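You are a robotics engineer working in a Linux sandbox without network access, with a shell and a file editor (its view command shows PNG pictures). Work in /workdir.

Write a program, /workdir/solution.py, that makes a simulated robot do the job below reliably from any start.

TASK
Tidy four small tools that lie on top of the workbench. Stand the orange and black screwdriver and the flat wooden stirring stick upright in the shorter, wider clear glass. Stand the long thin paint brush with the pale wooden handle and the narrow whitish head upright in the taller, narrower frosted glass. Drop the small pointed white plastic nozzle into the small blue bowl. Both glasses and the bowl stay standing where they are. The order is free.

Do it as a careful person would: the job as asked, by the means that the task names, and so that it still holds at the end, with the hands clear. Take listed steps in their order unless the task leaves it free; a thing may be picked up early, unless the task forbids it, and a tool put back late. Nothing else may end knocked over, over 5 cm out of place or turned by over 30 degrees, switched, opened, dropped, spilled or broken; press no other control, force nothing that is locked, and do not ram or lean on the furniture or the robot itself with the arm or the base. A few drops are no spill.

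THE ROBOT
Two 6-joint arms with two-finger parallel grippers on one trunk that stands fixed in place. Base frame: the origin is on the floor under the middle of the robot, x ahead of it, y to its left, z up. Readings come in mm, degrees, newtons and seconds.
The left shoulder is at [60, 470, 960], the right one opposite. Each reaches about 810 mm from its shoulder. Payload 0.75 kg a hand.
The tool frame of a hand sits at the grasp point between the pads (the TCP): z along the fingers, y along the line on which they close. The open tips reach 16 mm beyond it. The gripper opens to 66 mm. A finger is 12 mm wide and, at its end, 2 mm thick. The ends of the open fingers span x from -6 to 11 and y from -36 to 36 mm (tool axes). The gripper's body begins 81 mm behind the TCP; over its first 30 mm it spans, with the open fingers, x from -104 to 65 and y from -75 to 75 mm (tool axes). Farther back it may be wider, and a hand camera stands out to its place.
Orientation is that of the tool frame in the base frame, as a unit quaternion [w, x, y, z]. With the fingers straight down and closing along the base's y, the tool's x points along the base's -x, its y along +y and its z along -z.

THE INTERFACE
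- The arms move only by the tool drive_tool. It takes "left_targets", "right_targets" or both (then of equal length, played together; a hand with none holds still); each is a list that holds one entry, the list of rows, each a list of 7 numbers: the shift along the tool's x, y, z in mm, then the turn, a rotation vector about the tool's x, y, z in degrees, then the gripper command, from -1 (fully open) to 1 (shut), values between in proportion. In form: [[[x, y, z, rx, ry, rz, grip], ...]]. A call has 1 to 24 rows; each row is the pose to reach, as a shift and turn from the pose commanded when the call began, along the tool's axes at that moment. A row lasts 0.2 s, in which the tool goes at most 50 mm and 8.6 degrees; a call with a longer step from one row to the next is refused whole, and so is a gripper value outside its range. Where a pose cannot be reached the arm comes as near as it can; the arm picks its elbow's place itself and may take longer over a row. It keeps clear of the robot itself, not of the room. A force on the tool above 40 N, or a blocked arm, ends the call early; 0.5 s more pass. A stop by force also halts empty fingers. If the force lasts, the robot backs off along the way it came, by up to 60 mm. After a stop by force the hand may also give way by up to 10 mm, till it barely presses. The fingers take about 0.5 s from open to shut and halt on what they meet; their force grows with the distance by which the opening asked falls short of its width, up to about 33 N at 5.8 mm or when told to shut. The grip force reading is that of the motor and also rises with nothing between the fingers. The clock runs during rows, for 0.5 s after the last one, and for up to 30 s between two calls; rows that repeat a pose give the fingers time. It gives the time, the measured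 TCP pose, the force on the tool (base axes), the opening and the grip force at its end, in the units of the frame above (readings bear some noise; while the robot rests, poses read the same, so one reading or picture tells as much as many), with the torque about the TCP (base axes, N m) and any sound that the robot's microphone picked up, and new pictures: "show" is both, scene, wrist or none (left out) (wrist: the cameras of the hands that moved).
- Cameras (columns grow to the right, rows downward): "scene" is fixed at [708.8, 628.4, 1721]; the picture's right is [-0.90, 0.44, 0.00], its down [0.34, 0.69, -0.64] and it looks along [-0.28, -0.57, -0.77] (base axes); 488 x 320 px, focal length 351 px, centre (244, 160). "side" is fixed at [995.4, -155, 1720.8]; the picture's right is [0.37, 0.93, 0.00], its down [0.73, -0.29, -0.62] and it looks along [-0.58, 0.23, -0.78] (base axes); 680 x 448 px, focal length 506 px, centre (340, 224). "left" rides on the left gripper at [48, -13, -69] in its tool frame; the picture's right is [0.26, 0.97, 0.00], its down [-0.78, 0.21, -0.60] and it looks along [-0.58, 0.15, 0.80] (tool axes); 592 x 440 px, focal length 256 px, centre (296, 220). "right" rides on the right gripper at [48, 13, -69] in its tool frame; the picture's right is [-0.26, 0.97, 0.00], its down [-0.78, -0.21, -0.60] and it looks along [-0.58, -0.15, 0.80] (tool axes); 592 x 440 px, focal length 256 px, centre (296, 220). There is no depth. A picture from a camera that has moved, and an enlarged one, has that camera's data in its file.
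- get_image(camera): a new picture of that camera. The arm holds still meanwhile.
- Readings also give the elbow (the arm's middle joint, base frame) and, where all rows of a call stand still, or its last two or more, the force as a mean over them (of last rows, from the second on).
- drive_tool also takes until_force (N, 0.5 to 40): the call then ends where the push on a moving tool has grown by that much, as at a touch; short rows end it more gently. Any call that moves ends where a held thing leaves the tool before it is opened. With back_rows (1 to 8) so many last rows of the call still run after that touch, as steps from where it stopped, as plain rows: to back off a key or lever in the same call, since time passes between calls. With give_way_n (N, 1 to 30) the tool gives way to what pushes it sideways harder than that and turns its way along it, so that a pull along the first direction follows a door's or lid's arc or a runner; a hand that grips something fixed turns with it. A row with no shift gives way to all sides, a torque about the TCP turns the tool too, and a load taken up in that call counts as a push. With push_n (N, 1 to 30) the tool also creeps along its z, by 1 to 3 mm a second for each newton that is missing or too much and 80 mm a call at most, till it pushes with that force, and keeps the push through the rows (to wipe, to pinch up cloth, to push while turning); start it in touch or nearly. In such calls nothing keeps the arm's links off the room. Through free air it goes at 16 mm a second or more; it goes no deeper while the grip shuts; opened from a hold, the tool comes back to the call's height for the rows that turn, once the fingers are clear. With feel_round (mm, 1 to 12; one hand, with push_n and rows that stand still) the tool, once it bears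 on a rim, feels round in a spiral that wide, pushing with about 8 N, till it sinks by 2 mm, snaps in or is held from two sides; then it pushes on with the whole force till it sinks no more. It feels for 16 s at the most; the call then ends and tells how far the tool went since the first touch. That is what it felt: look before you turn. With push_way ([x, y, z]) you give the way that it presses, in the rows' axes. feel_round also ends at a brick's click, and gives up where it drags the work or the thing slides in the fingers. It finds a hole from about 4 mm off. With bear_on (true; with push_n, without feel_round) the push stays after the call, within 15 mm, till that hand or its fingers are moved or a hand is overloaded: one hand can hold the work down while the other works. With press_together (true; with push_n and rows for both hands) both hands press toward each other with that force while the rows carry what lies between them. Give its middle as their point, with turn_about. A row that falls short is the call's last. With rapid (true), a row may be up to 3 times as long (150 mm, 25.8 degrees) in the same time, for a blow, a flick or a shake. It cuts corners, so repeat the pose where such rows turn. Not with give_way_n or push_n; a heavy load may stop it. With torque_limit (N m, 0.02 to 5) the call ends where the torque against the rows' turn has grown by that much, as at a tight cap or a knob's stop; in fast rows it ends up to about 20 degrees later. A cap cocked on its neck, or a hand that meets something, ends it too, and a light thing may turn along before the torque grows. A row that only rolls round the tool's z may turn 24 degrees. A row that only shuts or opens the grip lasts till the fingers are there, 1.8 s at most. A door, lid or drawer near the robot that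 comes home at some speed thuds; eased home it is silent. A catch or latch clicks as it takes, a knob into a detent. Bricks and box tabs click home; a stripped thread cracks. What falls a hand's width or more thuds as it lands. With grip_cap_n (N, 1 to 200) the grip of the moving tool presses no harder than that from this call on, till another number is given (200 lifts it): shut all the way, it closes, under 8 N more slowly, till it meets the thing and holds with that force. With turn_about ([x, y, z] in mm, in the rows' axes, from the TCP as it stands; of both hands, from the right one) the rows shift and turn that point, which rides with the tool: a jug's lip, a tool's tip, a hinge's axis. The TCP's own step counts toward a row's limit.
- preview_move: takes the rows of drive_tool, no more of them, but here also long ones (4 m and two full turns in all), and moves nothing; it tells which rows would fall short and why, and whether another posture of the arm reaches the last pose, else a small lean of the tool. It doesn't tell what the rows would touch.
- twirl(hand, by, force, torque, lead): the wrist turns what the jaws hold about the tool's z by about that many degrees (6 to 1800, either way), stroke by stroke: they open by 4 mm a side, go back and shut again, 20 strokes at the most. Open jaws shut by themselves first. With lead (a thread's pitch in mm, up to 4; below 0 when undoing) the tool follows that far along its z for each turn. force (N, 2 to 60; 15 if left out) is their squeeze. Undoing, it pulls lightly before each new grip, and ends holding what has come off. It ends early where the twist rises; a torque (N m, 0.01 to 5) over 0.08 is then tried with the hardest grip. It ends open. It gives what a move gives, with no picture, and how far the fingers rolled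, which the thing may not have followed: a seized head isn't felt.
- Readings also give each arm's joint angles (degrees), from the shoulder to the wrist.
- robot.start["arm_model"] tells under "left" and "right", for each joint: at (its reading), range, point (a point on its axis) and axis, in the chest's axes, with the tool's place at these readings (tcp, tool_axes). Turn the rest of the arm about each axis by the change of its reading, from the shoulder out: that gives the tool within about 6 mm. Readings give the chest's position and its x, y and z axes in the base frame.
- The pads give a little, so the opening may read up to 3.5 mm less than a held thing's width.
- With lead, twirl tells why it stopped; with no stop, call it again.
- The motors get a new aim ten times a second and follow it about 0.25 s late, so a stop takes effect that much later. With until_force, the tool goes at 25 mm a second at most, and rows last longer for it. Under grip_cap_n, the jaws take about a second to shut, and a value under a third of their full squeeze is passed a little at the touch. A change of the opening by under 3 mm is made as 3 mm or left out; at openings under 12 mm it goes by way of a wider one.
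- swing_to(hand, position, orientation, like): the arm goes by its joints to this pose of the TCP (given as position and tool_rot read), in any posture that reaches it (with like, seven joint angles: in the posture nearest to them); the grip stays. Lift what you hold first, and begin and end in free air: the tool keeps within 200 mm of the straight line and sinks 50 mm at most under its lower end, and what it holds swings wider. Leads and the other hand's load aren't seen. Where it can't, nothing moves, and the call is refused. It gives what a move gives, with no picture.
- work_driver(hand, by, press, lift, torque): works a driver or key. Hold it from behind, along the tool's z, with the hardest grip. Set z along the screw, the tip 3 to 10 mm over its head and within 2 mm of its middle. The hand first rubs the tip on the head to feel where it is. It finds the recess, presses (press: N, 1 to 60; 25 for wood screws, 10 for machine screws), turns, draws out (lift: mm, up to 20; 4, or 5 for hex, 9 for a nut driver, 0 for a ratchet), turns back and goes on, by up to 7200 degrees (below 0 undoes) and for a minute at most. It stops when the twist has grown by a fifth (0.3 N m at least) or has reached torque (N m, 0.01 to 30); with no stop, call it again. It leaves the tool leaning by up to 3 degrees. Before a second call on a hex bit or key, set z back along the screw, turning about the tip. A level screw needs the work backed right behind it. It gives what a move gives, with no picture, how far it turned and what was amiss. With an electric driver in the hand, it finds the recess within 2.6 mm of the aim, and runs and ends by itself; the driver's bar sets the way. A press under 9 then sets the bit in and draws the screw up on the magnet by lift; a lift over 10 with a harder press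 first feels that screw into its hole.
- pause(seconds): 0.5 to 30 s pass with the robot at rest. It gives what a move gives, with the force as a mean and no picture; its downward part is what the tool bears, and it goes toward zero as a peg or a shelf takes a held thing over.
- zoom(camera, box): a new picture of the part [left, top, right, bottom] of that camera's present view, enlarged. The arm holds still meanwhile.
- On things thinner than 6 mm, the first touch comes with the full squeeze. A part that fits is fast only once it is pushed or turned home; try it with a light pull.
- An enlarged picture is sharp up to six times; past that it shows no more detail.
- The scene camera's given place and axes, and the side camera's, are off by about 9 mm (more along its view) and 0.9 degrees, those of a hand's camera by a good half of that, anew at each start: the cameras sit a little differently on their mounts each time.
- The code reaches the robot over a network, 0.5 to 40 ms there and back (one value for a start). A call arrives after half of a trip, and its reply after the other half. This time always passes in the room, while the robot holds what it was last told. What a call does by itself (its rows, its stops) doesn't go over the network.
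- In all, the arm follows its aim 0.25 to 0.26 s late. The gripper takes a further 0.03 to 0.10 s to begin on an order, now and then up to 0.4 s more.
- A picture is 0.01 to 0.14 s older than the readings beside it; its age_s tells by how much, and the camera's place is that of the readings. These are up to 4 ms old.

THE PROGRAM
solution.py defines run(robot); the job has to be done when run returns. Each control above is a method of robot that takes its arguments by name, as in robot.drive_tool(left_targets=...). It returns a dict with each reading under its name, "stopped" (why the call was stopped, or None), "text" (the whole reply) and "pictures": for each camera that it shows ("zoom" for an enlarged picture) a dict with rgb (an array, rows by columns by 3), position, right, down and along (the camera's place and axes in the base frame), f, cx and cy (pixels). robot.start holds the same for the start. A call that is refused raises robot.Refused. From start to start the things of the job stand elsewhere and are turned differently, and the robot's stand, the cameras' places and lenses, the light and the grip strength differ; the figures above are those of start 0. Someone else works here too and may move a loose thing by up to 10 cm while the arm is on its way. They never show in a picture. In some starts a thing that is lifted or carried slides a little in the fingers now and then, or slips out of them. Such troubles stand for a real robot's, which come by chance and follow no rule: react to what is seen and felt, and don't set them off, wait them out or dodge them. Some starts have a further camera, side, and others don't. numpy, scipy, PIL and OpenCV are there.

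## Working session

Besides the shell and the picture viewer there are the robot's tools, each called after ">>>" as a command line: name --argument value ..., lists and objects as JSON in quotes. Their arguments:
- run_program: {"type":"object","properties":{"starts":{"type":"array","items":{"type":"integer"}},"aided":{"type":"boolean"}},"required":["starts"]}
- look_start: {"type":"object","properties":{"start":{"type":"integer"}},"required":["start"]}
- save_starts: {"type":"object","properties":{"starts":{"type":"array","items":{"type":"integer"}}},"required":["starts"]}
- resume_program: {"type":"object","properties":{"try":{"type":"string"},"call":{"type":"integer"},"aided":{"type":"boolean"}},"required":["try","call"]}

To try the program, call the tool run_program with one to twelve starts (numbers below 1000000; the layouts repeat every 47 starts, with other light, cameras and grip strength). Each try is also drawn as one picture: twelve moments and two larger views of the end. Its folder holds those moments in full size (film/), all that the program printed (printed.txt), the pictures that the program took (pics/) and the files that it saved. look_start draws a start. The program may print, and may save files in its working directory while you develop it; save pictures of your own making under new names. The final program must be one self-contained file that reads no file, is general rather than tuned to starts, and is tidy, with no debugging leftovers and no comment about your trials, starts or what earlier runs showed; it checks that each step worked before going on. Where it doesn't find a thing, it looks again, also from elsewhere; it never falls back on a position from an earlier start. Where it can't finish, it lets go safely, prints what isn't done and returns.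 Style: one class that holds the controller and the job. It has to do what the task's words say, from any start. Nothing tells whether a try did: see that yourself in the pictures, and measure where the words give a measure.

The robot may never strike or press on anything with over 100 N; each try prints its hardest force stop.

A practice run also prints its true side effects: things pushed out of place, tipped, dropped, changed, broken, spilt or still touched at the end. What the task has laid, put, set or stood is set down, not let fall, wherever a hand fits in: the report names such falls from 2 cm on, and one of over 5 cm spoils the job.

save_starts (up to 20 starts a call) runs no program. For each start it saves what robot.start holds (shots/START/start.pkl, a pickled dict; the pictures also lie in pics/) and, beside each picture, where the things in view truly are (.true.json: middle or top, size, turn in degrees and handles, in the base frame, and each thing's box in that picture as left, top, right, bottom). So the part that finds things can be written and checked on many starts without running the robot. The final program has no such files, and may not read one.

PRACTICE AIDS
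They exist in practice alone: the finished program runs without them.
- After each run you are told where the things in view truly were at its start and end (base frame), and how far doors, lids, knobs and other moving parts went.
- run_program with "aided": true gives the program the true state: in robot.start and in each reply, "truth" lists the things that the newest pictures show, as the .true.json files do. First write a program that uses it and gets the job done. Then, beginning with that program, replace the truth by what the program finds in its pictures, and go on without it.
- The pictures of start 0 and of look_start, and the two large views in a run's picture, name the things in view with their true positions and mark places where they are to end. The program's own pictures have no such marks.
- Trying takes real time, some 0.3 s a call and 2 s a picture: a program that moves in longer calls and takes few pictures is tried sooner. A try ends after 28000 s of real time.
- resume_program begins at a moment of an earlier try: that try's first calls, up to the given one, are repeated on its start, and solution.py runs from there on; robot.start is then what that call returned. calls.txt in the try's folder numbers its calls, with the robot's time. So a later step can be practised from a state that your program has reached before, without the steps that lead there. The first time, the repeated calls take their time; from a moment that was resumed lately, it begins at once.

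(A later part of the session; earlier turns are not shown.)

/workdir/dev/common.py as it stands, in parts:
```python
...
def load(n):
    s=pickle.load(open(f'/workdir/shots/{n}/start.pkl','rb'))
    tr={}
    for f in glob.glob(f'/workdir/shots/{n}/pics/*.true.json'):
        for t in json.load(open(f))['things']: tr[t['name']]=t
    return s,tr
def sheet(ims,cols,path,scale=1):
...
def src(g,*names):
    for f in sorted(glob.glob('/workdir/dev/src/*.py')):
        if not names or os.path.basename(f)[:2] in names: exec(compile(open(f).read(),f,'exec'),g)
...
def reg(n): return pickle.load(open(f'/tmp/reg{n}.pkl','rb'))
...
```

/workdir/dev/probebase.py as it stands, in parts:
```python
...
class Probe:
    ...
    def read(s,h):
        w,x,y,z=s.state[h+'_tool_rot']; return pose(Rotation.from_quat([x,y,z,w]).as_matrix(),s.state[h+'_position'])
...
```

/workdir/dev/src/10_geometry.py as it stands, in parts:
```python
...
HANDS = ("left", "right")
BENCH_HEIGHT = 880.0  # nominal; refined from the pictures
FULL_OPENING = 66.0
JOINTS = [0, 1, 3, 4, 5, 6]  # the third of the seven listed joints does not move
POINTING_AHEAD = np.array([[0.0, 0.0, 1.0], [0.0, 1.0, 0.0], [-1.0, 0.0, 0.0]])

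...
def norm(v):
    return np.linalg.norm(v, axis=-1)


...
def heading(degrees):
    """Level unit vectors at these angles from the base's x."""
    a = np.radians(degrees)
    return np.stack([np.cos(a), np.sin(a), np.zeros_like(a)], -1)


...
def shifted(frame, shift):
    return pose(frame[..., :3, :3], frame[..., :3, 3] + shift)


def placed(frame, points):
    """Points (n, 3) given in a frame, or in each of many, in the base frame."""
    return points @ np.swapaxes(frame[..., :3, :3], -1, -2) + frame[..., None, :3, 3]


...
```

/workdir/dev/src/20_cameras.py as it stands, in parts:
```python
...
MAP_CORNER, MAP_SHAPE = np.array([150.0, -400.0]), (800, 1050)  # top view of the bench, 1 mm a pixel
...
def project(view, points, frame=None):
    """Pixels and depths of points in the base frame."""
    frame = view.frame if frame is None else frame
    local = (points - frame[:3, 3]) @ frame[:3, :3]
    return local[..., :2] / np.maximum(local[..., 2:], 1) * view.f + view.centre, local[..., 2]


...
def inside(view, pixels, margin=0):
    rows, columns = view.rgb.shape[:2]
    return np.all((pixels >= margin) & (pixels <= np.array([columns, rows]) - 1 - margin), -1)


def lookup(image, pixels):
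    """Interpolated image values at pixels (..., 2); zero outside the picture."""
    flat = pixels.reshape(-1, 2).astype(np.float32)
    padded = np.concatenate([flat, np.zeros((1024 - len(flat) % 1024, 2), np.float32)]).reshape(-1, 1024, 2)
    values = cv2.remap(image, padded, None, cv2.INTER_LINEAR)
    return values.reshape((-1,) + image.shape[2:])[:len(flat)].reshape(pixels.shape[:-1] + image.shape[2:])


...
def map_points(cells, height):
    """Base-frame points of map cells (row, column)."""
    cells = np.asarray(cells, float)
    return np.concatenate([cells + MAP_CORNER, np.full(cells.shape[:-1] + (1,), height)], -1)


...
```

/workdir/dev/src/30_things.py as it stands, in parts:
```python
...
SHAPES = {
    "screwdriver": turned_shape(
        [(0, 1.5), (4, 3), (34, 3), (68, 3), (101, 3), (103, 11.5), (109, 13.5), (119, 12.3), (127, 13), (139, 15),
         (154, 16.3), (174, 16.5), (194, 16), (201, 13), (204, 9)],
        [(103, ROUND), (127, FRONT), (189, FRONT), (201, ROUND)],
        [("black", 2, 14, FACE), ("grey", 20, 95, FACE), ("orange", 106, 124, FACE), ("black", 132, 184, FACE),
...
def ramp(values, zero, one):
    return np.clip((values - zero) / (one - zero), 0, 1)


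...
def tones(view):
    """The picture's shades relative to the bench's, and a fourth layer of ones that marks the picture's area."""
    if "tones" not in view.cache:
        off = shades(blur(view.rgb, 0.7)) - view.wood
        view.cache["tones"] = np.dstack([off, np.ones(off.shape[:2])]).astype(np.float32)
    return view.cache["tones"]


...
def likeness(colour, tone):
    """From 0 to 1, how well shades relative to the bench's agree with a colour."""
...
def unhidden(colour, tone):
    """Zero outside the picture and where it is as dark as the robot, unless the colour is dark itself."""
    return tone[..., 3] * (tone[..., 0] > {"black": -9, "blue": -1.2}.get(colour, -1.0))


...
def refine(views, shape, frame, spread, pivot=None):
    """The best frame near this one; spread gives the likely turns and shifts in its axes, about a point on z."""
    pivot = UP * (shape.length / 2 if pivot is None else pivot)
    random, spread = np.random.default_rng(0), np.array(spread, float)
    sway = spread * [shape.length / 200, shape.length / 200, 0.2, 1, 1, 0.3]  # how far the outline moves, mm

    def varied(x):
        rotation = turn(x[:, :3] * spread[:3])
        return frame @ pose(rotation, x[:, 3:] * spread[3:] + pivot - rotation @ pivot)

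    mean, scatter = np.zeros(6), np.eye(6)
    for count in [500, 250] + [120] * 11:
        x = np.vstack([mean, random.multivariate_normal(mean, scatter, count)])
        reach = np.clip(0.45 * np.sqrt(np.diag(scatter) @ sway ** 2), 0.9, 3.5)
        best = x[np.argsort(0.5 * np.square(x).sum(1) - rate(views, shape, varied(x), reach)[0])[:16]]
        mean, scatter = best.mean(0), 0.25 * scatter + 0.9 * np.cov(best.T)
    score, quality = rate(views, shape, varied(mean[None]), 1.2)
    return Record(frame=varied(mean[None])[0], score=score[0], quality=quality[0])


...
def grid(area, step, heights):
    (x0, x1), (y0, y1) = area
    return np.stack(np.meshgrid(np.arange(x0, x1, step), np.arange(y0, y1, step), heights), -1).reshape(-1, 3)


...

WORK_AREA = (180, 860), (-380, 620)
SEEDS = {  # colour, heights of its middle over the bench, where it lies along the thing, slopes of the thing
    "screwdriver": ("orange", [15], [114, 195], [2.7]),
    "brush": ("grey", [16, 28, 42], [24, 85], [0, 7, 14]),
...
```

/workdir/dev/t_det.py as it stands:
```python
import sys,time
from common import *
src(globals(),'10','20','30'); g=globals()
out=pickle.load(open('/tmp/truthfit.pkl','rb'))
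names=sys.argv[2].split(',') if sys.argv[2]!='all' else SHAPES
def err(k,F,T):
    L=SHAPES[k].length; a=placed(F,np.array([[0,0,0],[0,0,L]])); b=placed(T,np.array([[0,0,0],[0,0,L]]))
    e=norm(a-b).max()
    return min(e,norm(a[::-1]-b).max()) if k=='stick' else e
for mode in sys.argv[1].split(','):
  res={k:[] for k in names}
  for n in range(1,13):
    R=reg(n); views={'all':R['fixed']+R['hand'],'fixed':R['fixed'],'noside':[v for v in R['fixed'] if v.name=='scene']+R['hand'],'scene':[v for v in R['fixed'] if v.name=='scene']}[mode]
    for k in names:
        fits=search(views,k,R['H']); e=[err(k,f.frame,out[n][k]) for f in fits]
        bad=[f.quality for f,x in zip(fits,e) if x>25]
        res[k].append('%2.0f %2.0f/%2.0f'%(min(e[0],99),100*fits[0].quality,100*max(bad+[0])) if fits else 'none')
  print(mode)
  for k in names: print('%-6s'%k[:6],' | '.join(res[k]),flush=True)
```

```bash
cd /workdir/dev; python - <<'EOF'
s=open('src/30_things.py').read()
s=s.replace("for count in [500, 250] + [120] * 11:","for count in [500, 250] + [120] * 14:")
s=s.replace("mean, scatter = best.mean(0), 0.25 * scatter + 0.9 * np.cov(best.T)","mean, scatter = best.mean(0), 0.2 * scatter + 0.8 * (best - mean).T @ (best - mean) / len(best)")
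open('src/30_things.py','w').write(s)
EOF
cat >> src/20_cameras.py <<'EOF'


def measured_mount(views, mount):
    """A hand camera's pose in the tool frame, from where its views show the open fingertips."""
    light = np.max([view.rgb[..., 1] / np.exp(view.wood[0]) for view in views], 0)
    labels = cv2.connectedComponents((light < 0.55).astype(np.uint8))[1]
    fingers = []
    for side in (1, -1):
        corners = np.array([[x, side * y, 16.0] for x in (-6, 6) for y in (33, 35)])
        tip, root = project(views[0], np.array([corners.mean(0), [0, side * 36, -15]]), mount)[0]
        pixels = np.argwhere(labels == np.argmax(np.bincount(labels.ravel())[1:] * 0 + [
            np.sum(labels[int(root[1]) - 25:int(root[1]) + 25, int(root[0]) - 25:int(root[0]) + 25] == k)
            for k in range(1, labels.max() + 1)]) + 1)[:, ::-1]
        ways = heading(np.degrees(np.arctan2(*(tip - root)[::-1])) + np.arange(-50, 51, 10))[:, :2].T
        fingers.append((corners, ways, (pixels[norm(pixels - tip) < 60] @ ways).max(0) + 0.5))

    def misfit(shift):
        reaches = [(project(views[0], corners, shifted(mount, shift))[0] @ ways).max(0) - seen
                   for corners, ways, seen in fingers]
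        return np.concatenate([*reaches, shift / 6])

    fit = least_squares(misfit, np.zeros(3))
    print(fit.x.round(1), fit.fun.round(1))  # DEV
    return shifted(mount, fit.x)
EOF
cat > t_mount.py <<'EOF'
from common import *
src(globals(),'10','20','30'); g=globals()
ims=[]
for n in range(1,13):
    R=reg(n)
    for h,i in(('right',0),('left',1)):
        vs=[v for v in R['hand'] if v.name==h]; m=measured_mount(vs,np.linalg.inv(vs[0].tool)@vs[0].given)
        T=R['hand'][i].frame@np.linalg.inv(m)
        C=np.array([[x,s*y,16.] for x in(-6,6) for y in(33,35) for s in(1,-1)])
        for v in R['fixed']:
            px=project(v,placed(T,C))[0]; c=px.mean(0)
            if inside(v,c,20) and len(ims)<18:
                M=np.array([[2.2,0,130-2.2*c[0]],[0,2.2,130-2.2*c[1]]]); im=cv2.warpAffine(v.rgb,M,(260,260),flags=cv2.INTER_CUBIC)
                im=(255*(im/255.)**.55).astype(np.uint8)
                for p in px@M[:,:2].T+M[:,2]: cv2.circle(im,tuple(np.round(p).astype(int).tolist()),1,(255,0,255),-1)
                ims.append(im)
sheet(ims,6,'a.png')
EOF
python t_mount.py | head -24; python t_det.py fixed brush,screwdriver
```

```text
[-1.9  1.   6. ] [-0.2 -0.1 -0.1 -0.  -0.  -0.1 -0.4 -0.6 -0.6  0.3 -1.8  1.   0.7  1.   0.8  0.6  0.2 -0.1 -0.4 -0.8 -0.1  0.6 -0.3  0.2  1. ]
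[ 0.1 -3.3 -5.5] [ 0.6 -0.2 -0.8 -0.3 -0.   0.2  0.3  0.5  0.5  0.3  0.6 -2.4  0.6  0.   0.   0.2  0.1  0.  -0.1 -0.2 -0.4 -0.5  0.  -0.6 -0.9]
[11.4  8.4 -1.9] [ 0.2  0.2  0.1 -0.  -0.1 -0.3 -0.4 -0.6 -0.4  0.4  0.4  0.5  0.   0.1  0.3  0.4  0.4  0.  -0.4 -1.   0.   0.8  1.9  1.4 -0.3]
[12.8 -1.1 -7.4] [ 1.5  0.4 -0.4 -0.4 -0.5 -0.5 -0.5 -0.5 -0.5 -0.9 -0.6  1.   1.   0.3  0.2  0.4  0.5  0.5  0.3  0.1 -0.1 -0.4  2.1 -0.2 -1.2]
[ 1.  -4.2 -2. ] [-0.6 -0.4 -0.2 -0.1  0.   0.  -0.1 -0.3 -0.1  0.7 -3.4  1.   0.8  1.1  0.9  0.6  0.3 -0.1 -0.4 -0.8 -0.3  0.5  0.2 -0.7 -0.3]
[-7.7 -4.2  6.7] [ 1.4  0.4 -1.  -0.4 -0.2 -0.1 -0.   0.   0.1 -0.1  0.3 -3.6  1.5  0.7  0.4  0.5  0.7  0.6  0.2 -0.2 -0.7 -1.1 -1.3 -0.7  1.1]
[ 1.3  3.5 -0.4] [ 0.2  0.1 -0.1 -0.3 -0.6 -0.8 -1.  -1.2 -1.1 -0.3 -2.4  1.9  1.6  1.8  1.6  1.2  0.8  0.3 -0.4 -1.4 -0.7  0.   0.2  0.6 -0.1]
[-2.6  0.  -3.1] [ 1.2  0.1 -0.5 -0.1 -0.1 -0.2 -0.4 -0.5 -0.7 -0.8 -0.3 -3.4  2.   1.3  1.   1.1  0.8  0.4  0.1 -0.3 -0.7 -1.  -0.4  0.  -0.5]
[-1.4  0.1 -7. ] [-1.1 -0.7 -0.4 -0.1  0.3  0.4  0.4  0.4  0.9  1.6 -4.6  0.4  0.1  0.4  0.4  0.3  0.2  0.  -0.3 -0.7 -0.3  0.6 -0.2  0.  -1.2]
[-4.3 -4.3  3.7] [ 0.8 -0.  -0.7 -0.3 -0.1  0.1  0.3  0.4  0.5  0.3  0.7 -3.2  1.2  0.3 -0.   0.1  0.2  0.2 -0.  -0.2 -0.4 -0.6 -0.7 -0.7  0.6]
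[0.5 4.3 0.9] [-0.3 -0.1  0.1  0.3  0.5  0.5  0.4  0.2  0.4  1.2  0.5 -0.5 -1.  -0.7 -0.6 -0.5 -0.5 -0.4 -0.4 -0.7  0.9  1.6  0.1  0.7  0.1]
[-6.1  2.5  7.9] [ 0.2 -0.7 -1.2 -0.3  0.3  0.7  1.1  1.4  1.6  1.4  1.9 -4.1 -0.2 -0.7 -0.5 -0.3 -0.2 -0.1 -0.2 -0.3 -0.5 -0.6 -1.   0.4  1.3]
[-4.7 -3.4 -5. ] [-1.1 -0.7 -0.3  0.   0.4  0.7  1.   0.9  1.2  2.  -4.  -0.3 -0.4  0.  -0.  -0.1 -0.3 -0.4 -0.5 -0.7  0.4  1.4 -0.8 -0.6 -0.8]
[-6.2 -3.2  5.7] [ 1.1  0.2 -0.9 -0.4 -0.2  0.   0.2  0.4  0.5  0.2  0.7 -4.   1.5  0.6  0.2  0.3  0.3  0.2 -0.  -0.3 -0.5 -0.8 -1.  -0.5  0.9]
[-4.   2.9  4. ] [-0.7 -0.6 -0.5 -0.4 -0.3 -0.2 -0.1 -0.3 -0.1  0.5 -5.3  1.6  1.3  1.6  1.4  1.1  0.7  0.2 -0.3 -1.  -0.6 -0.1 -0.7  0.5  0.7]
[-2.3  2.  -1.5] [ 0.8 -0.3 -0.7 -0.3 -0.   0.1  0.3  0.4  0.5  0.2  0.5 -3.2  0.8  0.2  0.2  0.5  0.5  0.3  0.  -0.3 -0.6 -0.9 -0.4  0.3 -0.2]
[-1.3 -1.8 -1.7] [-0.8 -0.5 -0.3 -0.   0.2  0.3  0.2 -0.1 -0.3  0.3 -3.2  0.5  0.3  0.8  0.8  0.7  0.5  0.3  0.  -0.5 -0.9 -0.2 -0.2 -0.3 -0.3]
[-4.7 -2.4 -0. ] [ 0.4 -0.4 -0.9 -0.4  0.   0.4  0.7  1.1  1.2  0.9  1.2 -5.3  1.   0.3  0.1  0.2  0.1 -0.1 -0.3 -0.5 -0.7 -0.9 -0.8 -0.4 -0. ]
[-3.8 -1.2 -3.4] [-1.2 -0.8 -0.3  0.1  0.5  0.7  0.5  0.4  0.7  1.4 -4.2 -0.2 -0.2  0.3  0.4  0.4  0.3  0.2  0.  -1.1 -0.5  0.6 -0.6 -0.2 -0.6]
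[-2.6  0.2 -4.3] [ 0.6 -0.4 -0.8 -0.3  0.   0.2  0.4  0.6  0.7  0.2  0.4 -4.4  1.2  0.6  0.6  0.4  0.2  0.  -0.2 -0.4 -0.6 -0.8 -0.4  0.  -0.7]
[-1.7 -4.  -0.5] [-0.4 -0.3 -0.2 -0.1 -0.1  0.   0.1  0.1  0.6  1.4 -3.3  0.6  0.3  0.7  0.5  0.3  0.  -0.3 -0.5 -0.8  0.   1.  -0.3 -0.7 -0.1]
[-5.6 -3.5  4. ] [ 1.1  0.2 -1.1 -0.4 -0.   0.2  0.3  0.5  0.6  0.7  1.3 -4.6  1.2  0.5  0.2  0.4  0.2  0.  -0.2 -0.4 -0.6 -0.8 -0.9 -0.6  0.7]
[-1.7  0.4  0.9] [-0.5 -0.4 -0.3 -0.2 -0.1 -0.   0.  -0.2 -0.2  0.5 -3.2  0.8  0.5  1.   0.9  0.7  0.5  0.3 -0.2 -1.  -0.5  0.2 -0.3  0.1  0.2]
[-8.9  1.4  0.9] [ 0.7 -0.3 -0.9 -0.4  0.   0.3  0.6  0.8  0.9  0.9  1.  -5.2  1.3  0.5  0.1  0.1  0.2  0.1 -0.2 -0.4 -0.7 -0.9 -1.5  0.2  0.1]
fixed
brush   2 72/66 |  2 71/51 |  2 72/61 |  6 76/64 |  2 76/61 |  5 67/50 | 27 75/75 |  3 73/59 |  2 73/ 0 |  3 76/52 |  4 70/62 |  9 69/ 0
screwd  3 67/54 |  2 69/23 |  2 73/36 |  2 73/23 |  4 74/62 |  2 72/30 |  4 77/46 |  4 69/49 |  3 68/44 |  2 72/45 |  2 69/ 0 |  4 70/37
```

View /workdir/dev/a.png

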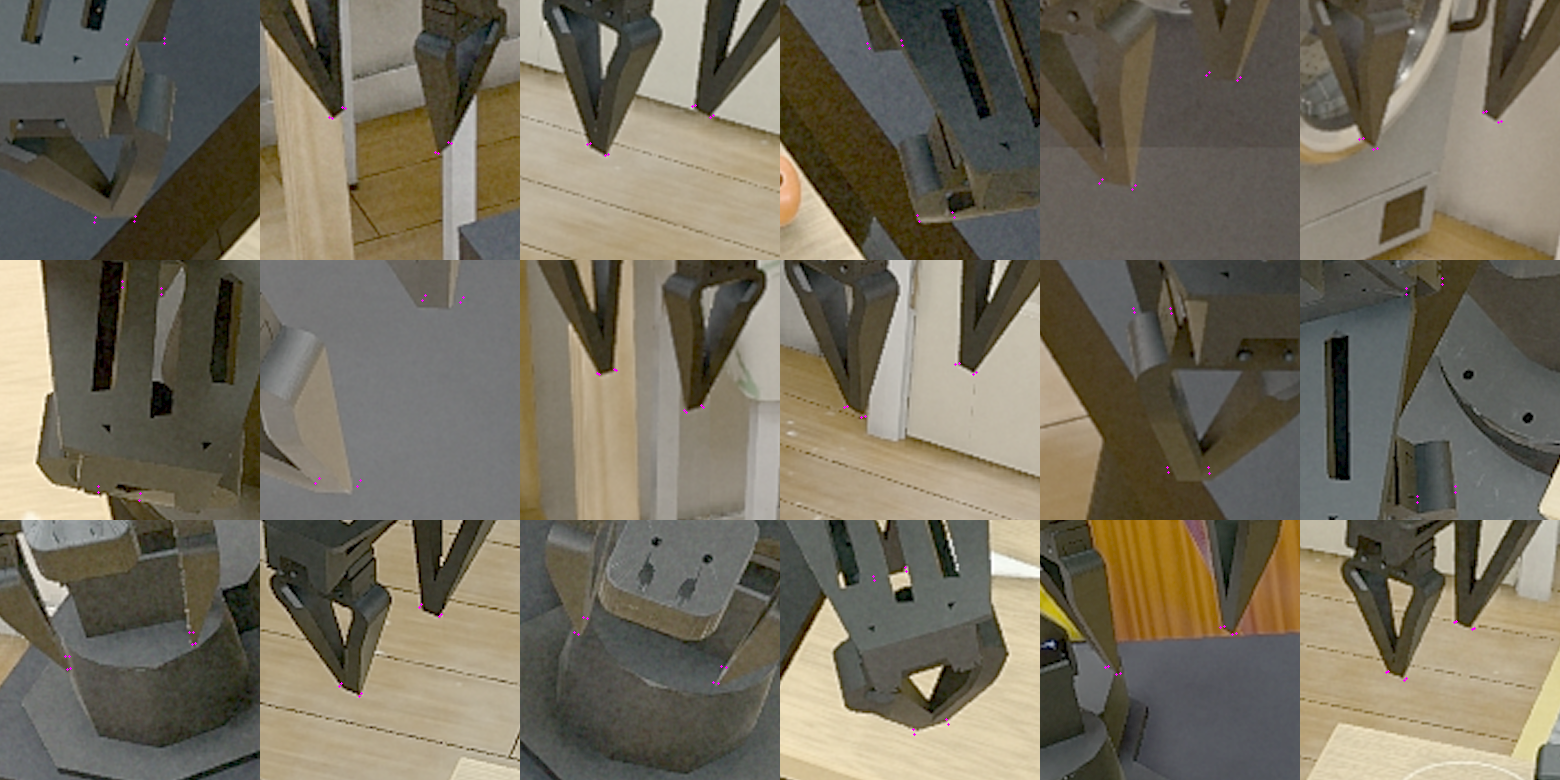

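```bash
cd /workdir/dev; python - <<'EOF'
s=open('src/20_cameras.py').read()
s=s[:s.index('def measured_mount')]+'''def measured_mount(views, mount):
    """A hand camera's pose in the tool frame, from where its views show the open fingertips."""
    light = np.max([view.rgb[..., 1] / np.exp(view.wood[0]) for view in views], 0)
    _, labels, patches, _ = cv2.connectedComponentsWithStats((light < 0.55).astype(np.uint8))
    pixels = np.argwhere((labels > 0) & (patches[labels, cv2.CC_STAT_AREA] > 5000))[:, ::-1]
    fingers = []
    for side in (1, -1):
        corners = np.array([[x, side * y, TIP_REACH] for x in (-6, 6) for y in (33, 35)])
        tip, root = project(views[0], np.array([corners.mean(0), [0, side * 36, -15]]), mount)[0]
        ways = heading(np.degrees(np.arctan2(*(tip - root)[::-1])) + np.arange(-40, 41, 10))[:, :2].T
        near = pixels[norm(pixels - tip) < 70]
        if len(near) == 0:
            return None
        fingers.append((corners, ways, (near @ ways).max(0) + 0.5))

    def misfit(shift):
        reaches = [(project(views[0], corners, shifted(mount, shift))[0] @ ways).max(0) - seen
                   for corners, ways, seen in fingers]
        return np.concatenate([*reaches, shift / 6])

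    fit = least_squares(misfit, np.zeros(3))
    return shifted(mount, fit.x) if np.abs(fit.fun).max() < 4 else None
'''
open('src/20_cameras.py','w').write(s)
s=open('src/10_geometry.py').read()
s=s.replace("FULL_OPENING = 66.0\n","FULL_OPENING = 66.0\nTIP_REACH = 16.0  # of the fingertips beyond the grasp point\n")
open('src/10_geometry.py','w').write(s)
EOF
cat >> src/30_things.py <<'EOF'


def distance_to(shape, frame, points):
    """About how far points lie outside a thing."""
    local = placed(np.linalg.inv(frame), points)
    along = np.clip(local[..., 2], 0, shape.length)
    return np.hypot(norm(local[..., :2]), local[..., 2] - along) - np.interp(along, shape.heights, shape.radii)


def clutter(views, height, things):
    """Points of whatever else stands on the bench: no view shows bare bench through them."""
    levels = np.arange(4, 130, 8)
    columns = grid(WORK_AREA, 8, height + levels).reshape(-1, len(levels), 3)
    bare, covered = np.zeros((2,) + columns.shape[:2], int)
    for view in views:
        tone = lookup(tones(view), project(view, columns)[0])
        wood = likeness("wood", tone) > 0.5
        bare += wood & (tone[..., 3] > 0.99)
        covered += ~wood & (tone[..., 3] > 0.99) & ((view.name not in HANDS) | (tone[..., 0] > -1))
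    solid = (bare == 0) & (covered > 0)
    solid &= (np.cumsum(~solid, 1) <= 1)
    points = columns[solid]
    for name, frame in things.items():
        points = points[distance_to(SHAPES[name], frame, points) > 10]
    return points
EOF
cat > t_hull.py <<'EOF'
from common import *
src(globals(),'10','20','30'); g=globals()
out=pickle.load(open('/tmp/truthfit.pkl','rb')); ims=[]
for n in range(1,13):
    R=reg(n); views=R['fixed']+R['hand']
    assert all(measured_mount(vs,np.linalg.inv(vs[0].tool)@vs[0].given) is not None for vs in [[v for v in R['hand'] if v.name==h] for h in HANDS])
    P=clutter(views,R['H'],out[n]); v=R['fixed'][0]
    cells=map_points(np.dstack(np.mgrid[0:720:2,0:1020:2]),R['H']); im=(lookup(v.rgb,project(v,cells)[0])*.6).astype(np.uint8)
    for p in P[np.argsort(P[:,2])]:
        c=cv2.applyColorMap(np.uint8([[min(255,(p[2]-880)*2)]]),cv2.COLORMAP_JET)[0,0,::-1]; r,k=((p[:2]-MAP_CORNER)/2).astype(int); im[r-1:r+2,k-1:k+2]=c
    ims.append(im)
sheet(ims,3,'a.png')
EOF
python t_hull.py
```

```text
(no output)
```

View /workdir/dev/a.png

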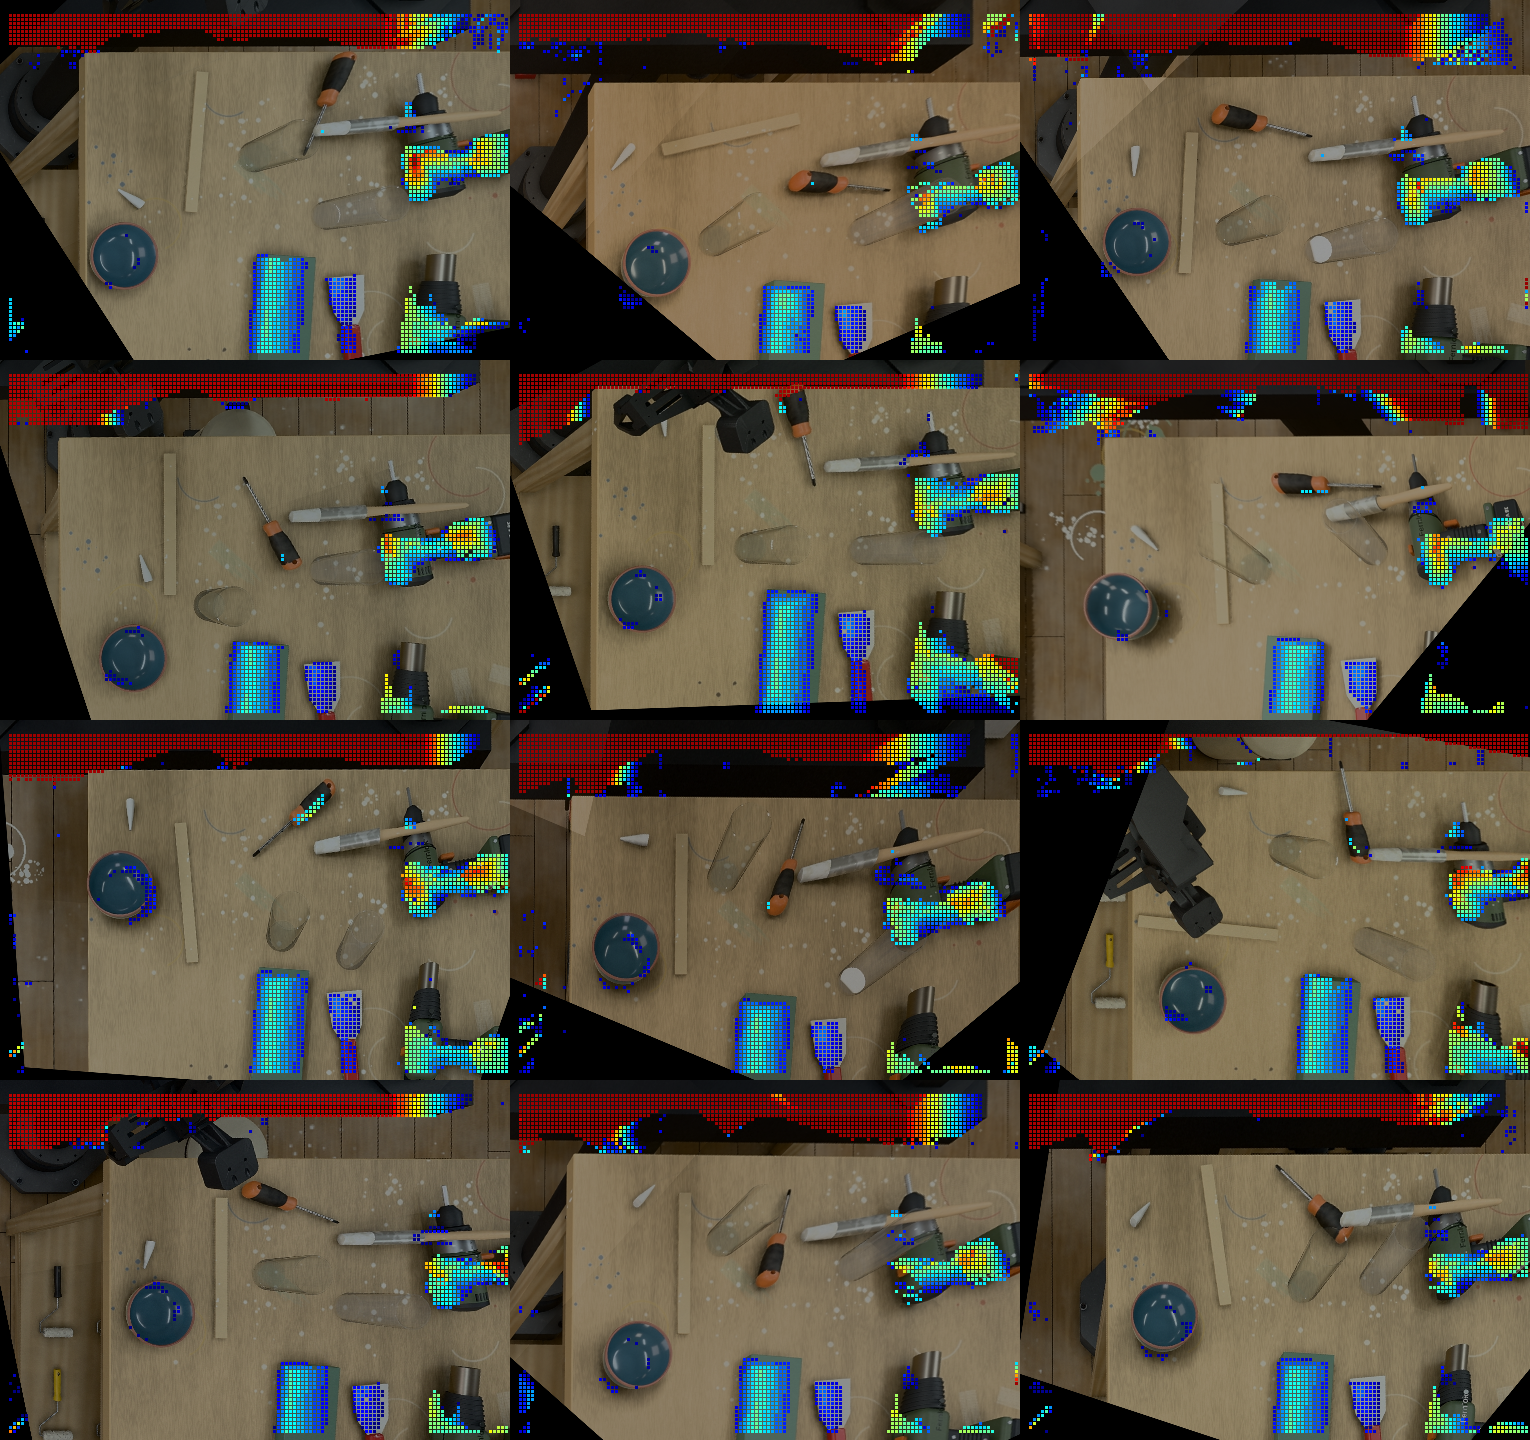

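```bash
cd /workdir/dev; python - <<'EOF'
s=open('src/30_things.py').read()
s=s[:s.index('def clutter')]+'''def clutter(views, height, things):
    """Points of the other things that lie on the bench: most views show no bare wood through them."""
    levels = np.arange(0, CLUTTER_HEIGHT + 1, 10)
    cells = grid(WORK_AREA, 6, height + levels).reshape(len(range(*WORK_AREA[1], 6)), -1, len(levels), 3)
    bare, covered = np.zeros((2,) + cells.shape[:3])
    for view in views:
        tone = lookup(tones(view), project(view, cells)[0])
        fingers = (view.name in HANDS) & ~unhidden("wood", tone).astype(bool)
        shown, wood = (tone[..., 3] > 0.99) & ~fingers, likeness("wood", tone) * ramp(tone[..., 0], -0.9, -0.6)
        bare, covered = bare + shown * wood, covered + shown * (1 - wood)
    on_bench = np.cumsum((bare > 4 * covered + 1)[..., :1], 1) > 3
    points = cells[on_bench & (covered > 2 * bare + 0.5) & (levels > 0)]
    for name, frame in things.items():
        shape = SHAPES[name]
        points = points[distance_to(shape, frame, points) > (10 if name == "brush" else 30)]
    return points
'''
s=s.replace("WORK_AREA = (180, 860), (-380, 620)\n","WORK_AREA = (180, 860), (-380, 620)\nCLUTTER_HEIGHT = 60  # of the tools that lie about\n")
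open('src/30_things.py','w').write(s)
EOF
sed -i 's/for n in range(1,13):/for n in (2,5,6,7,9,11):/; s/(p\[2\]-880)\*2/(p[2]-880)*4/; s/im\[r-1:r+2,k-1:k+2\]/im[r-1:r+1,k-1:k+1]/' t_hull.py; python t_hull.py
```

```text
(no output)
```

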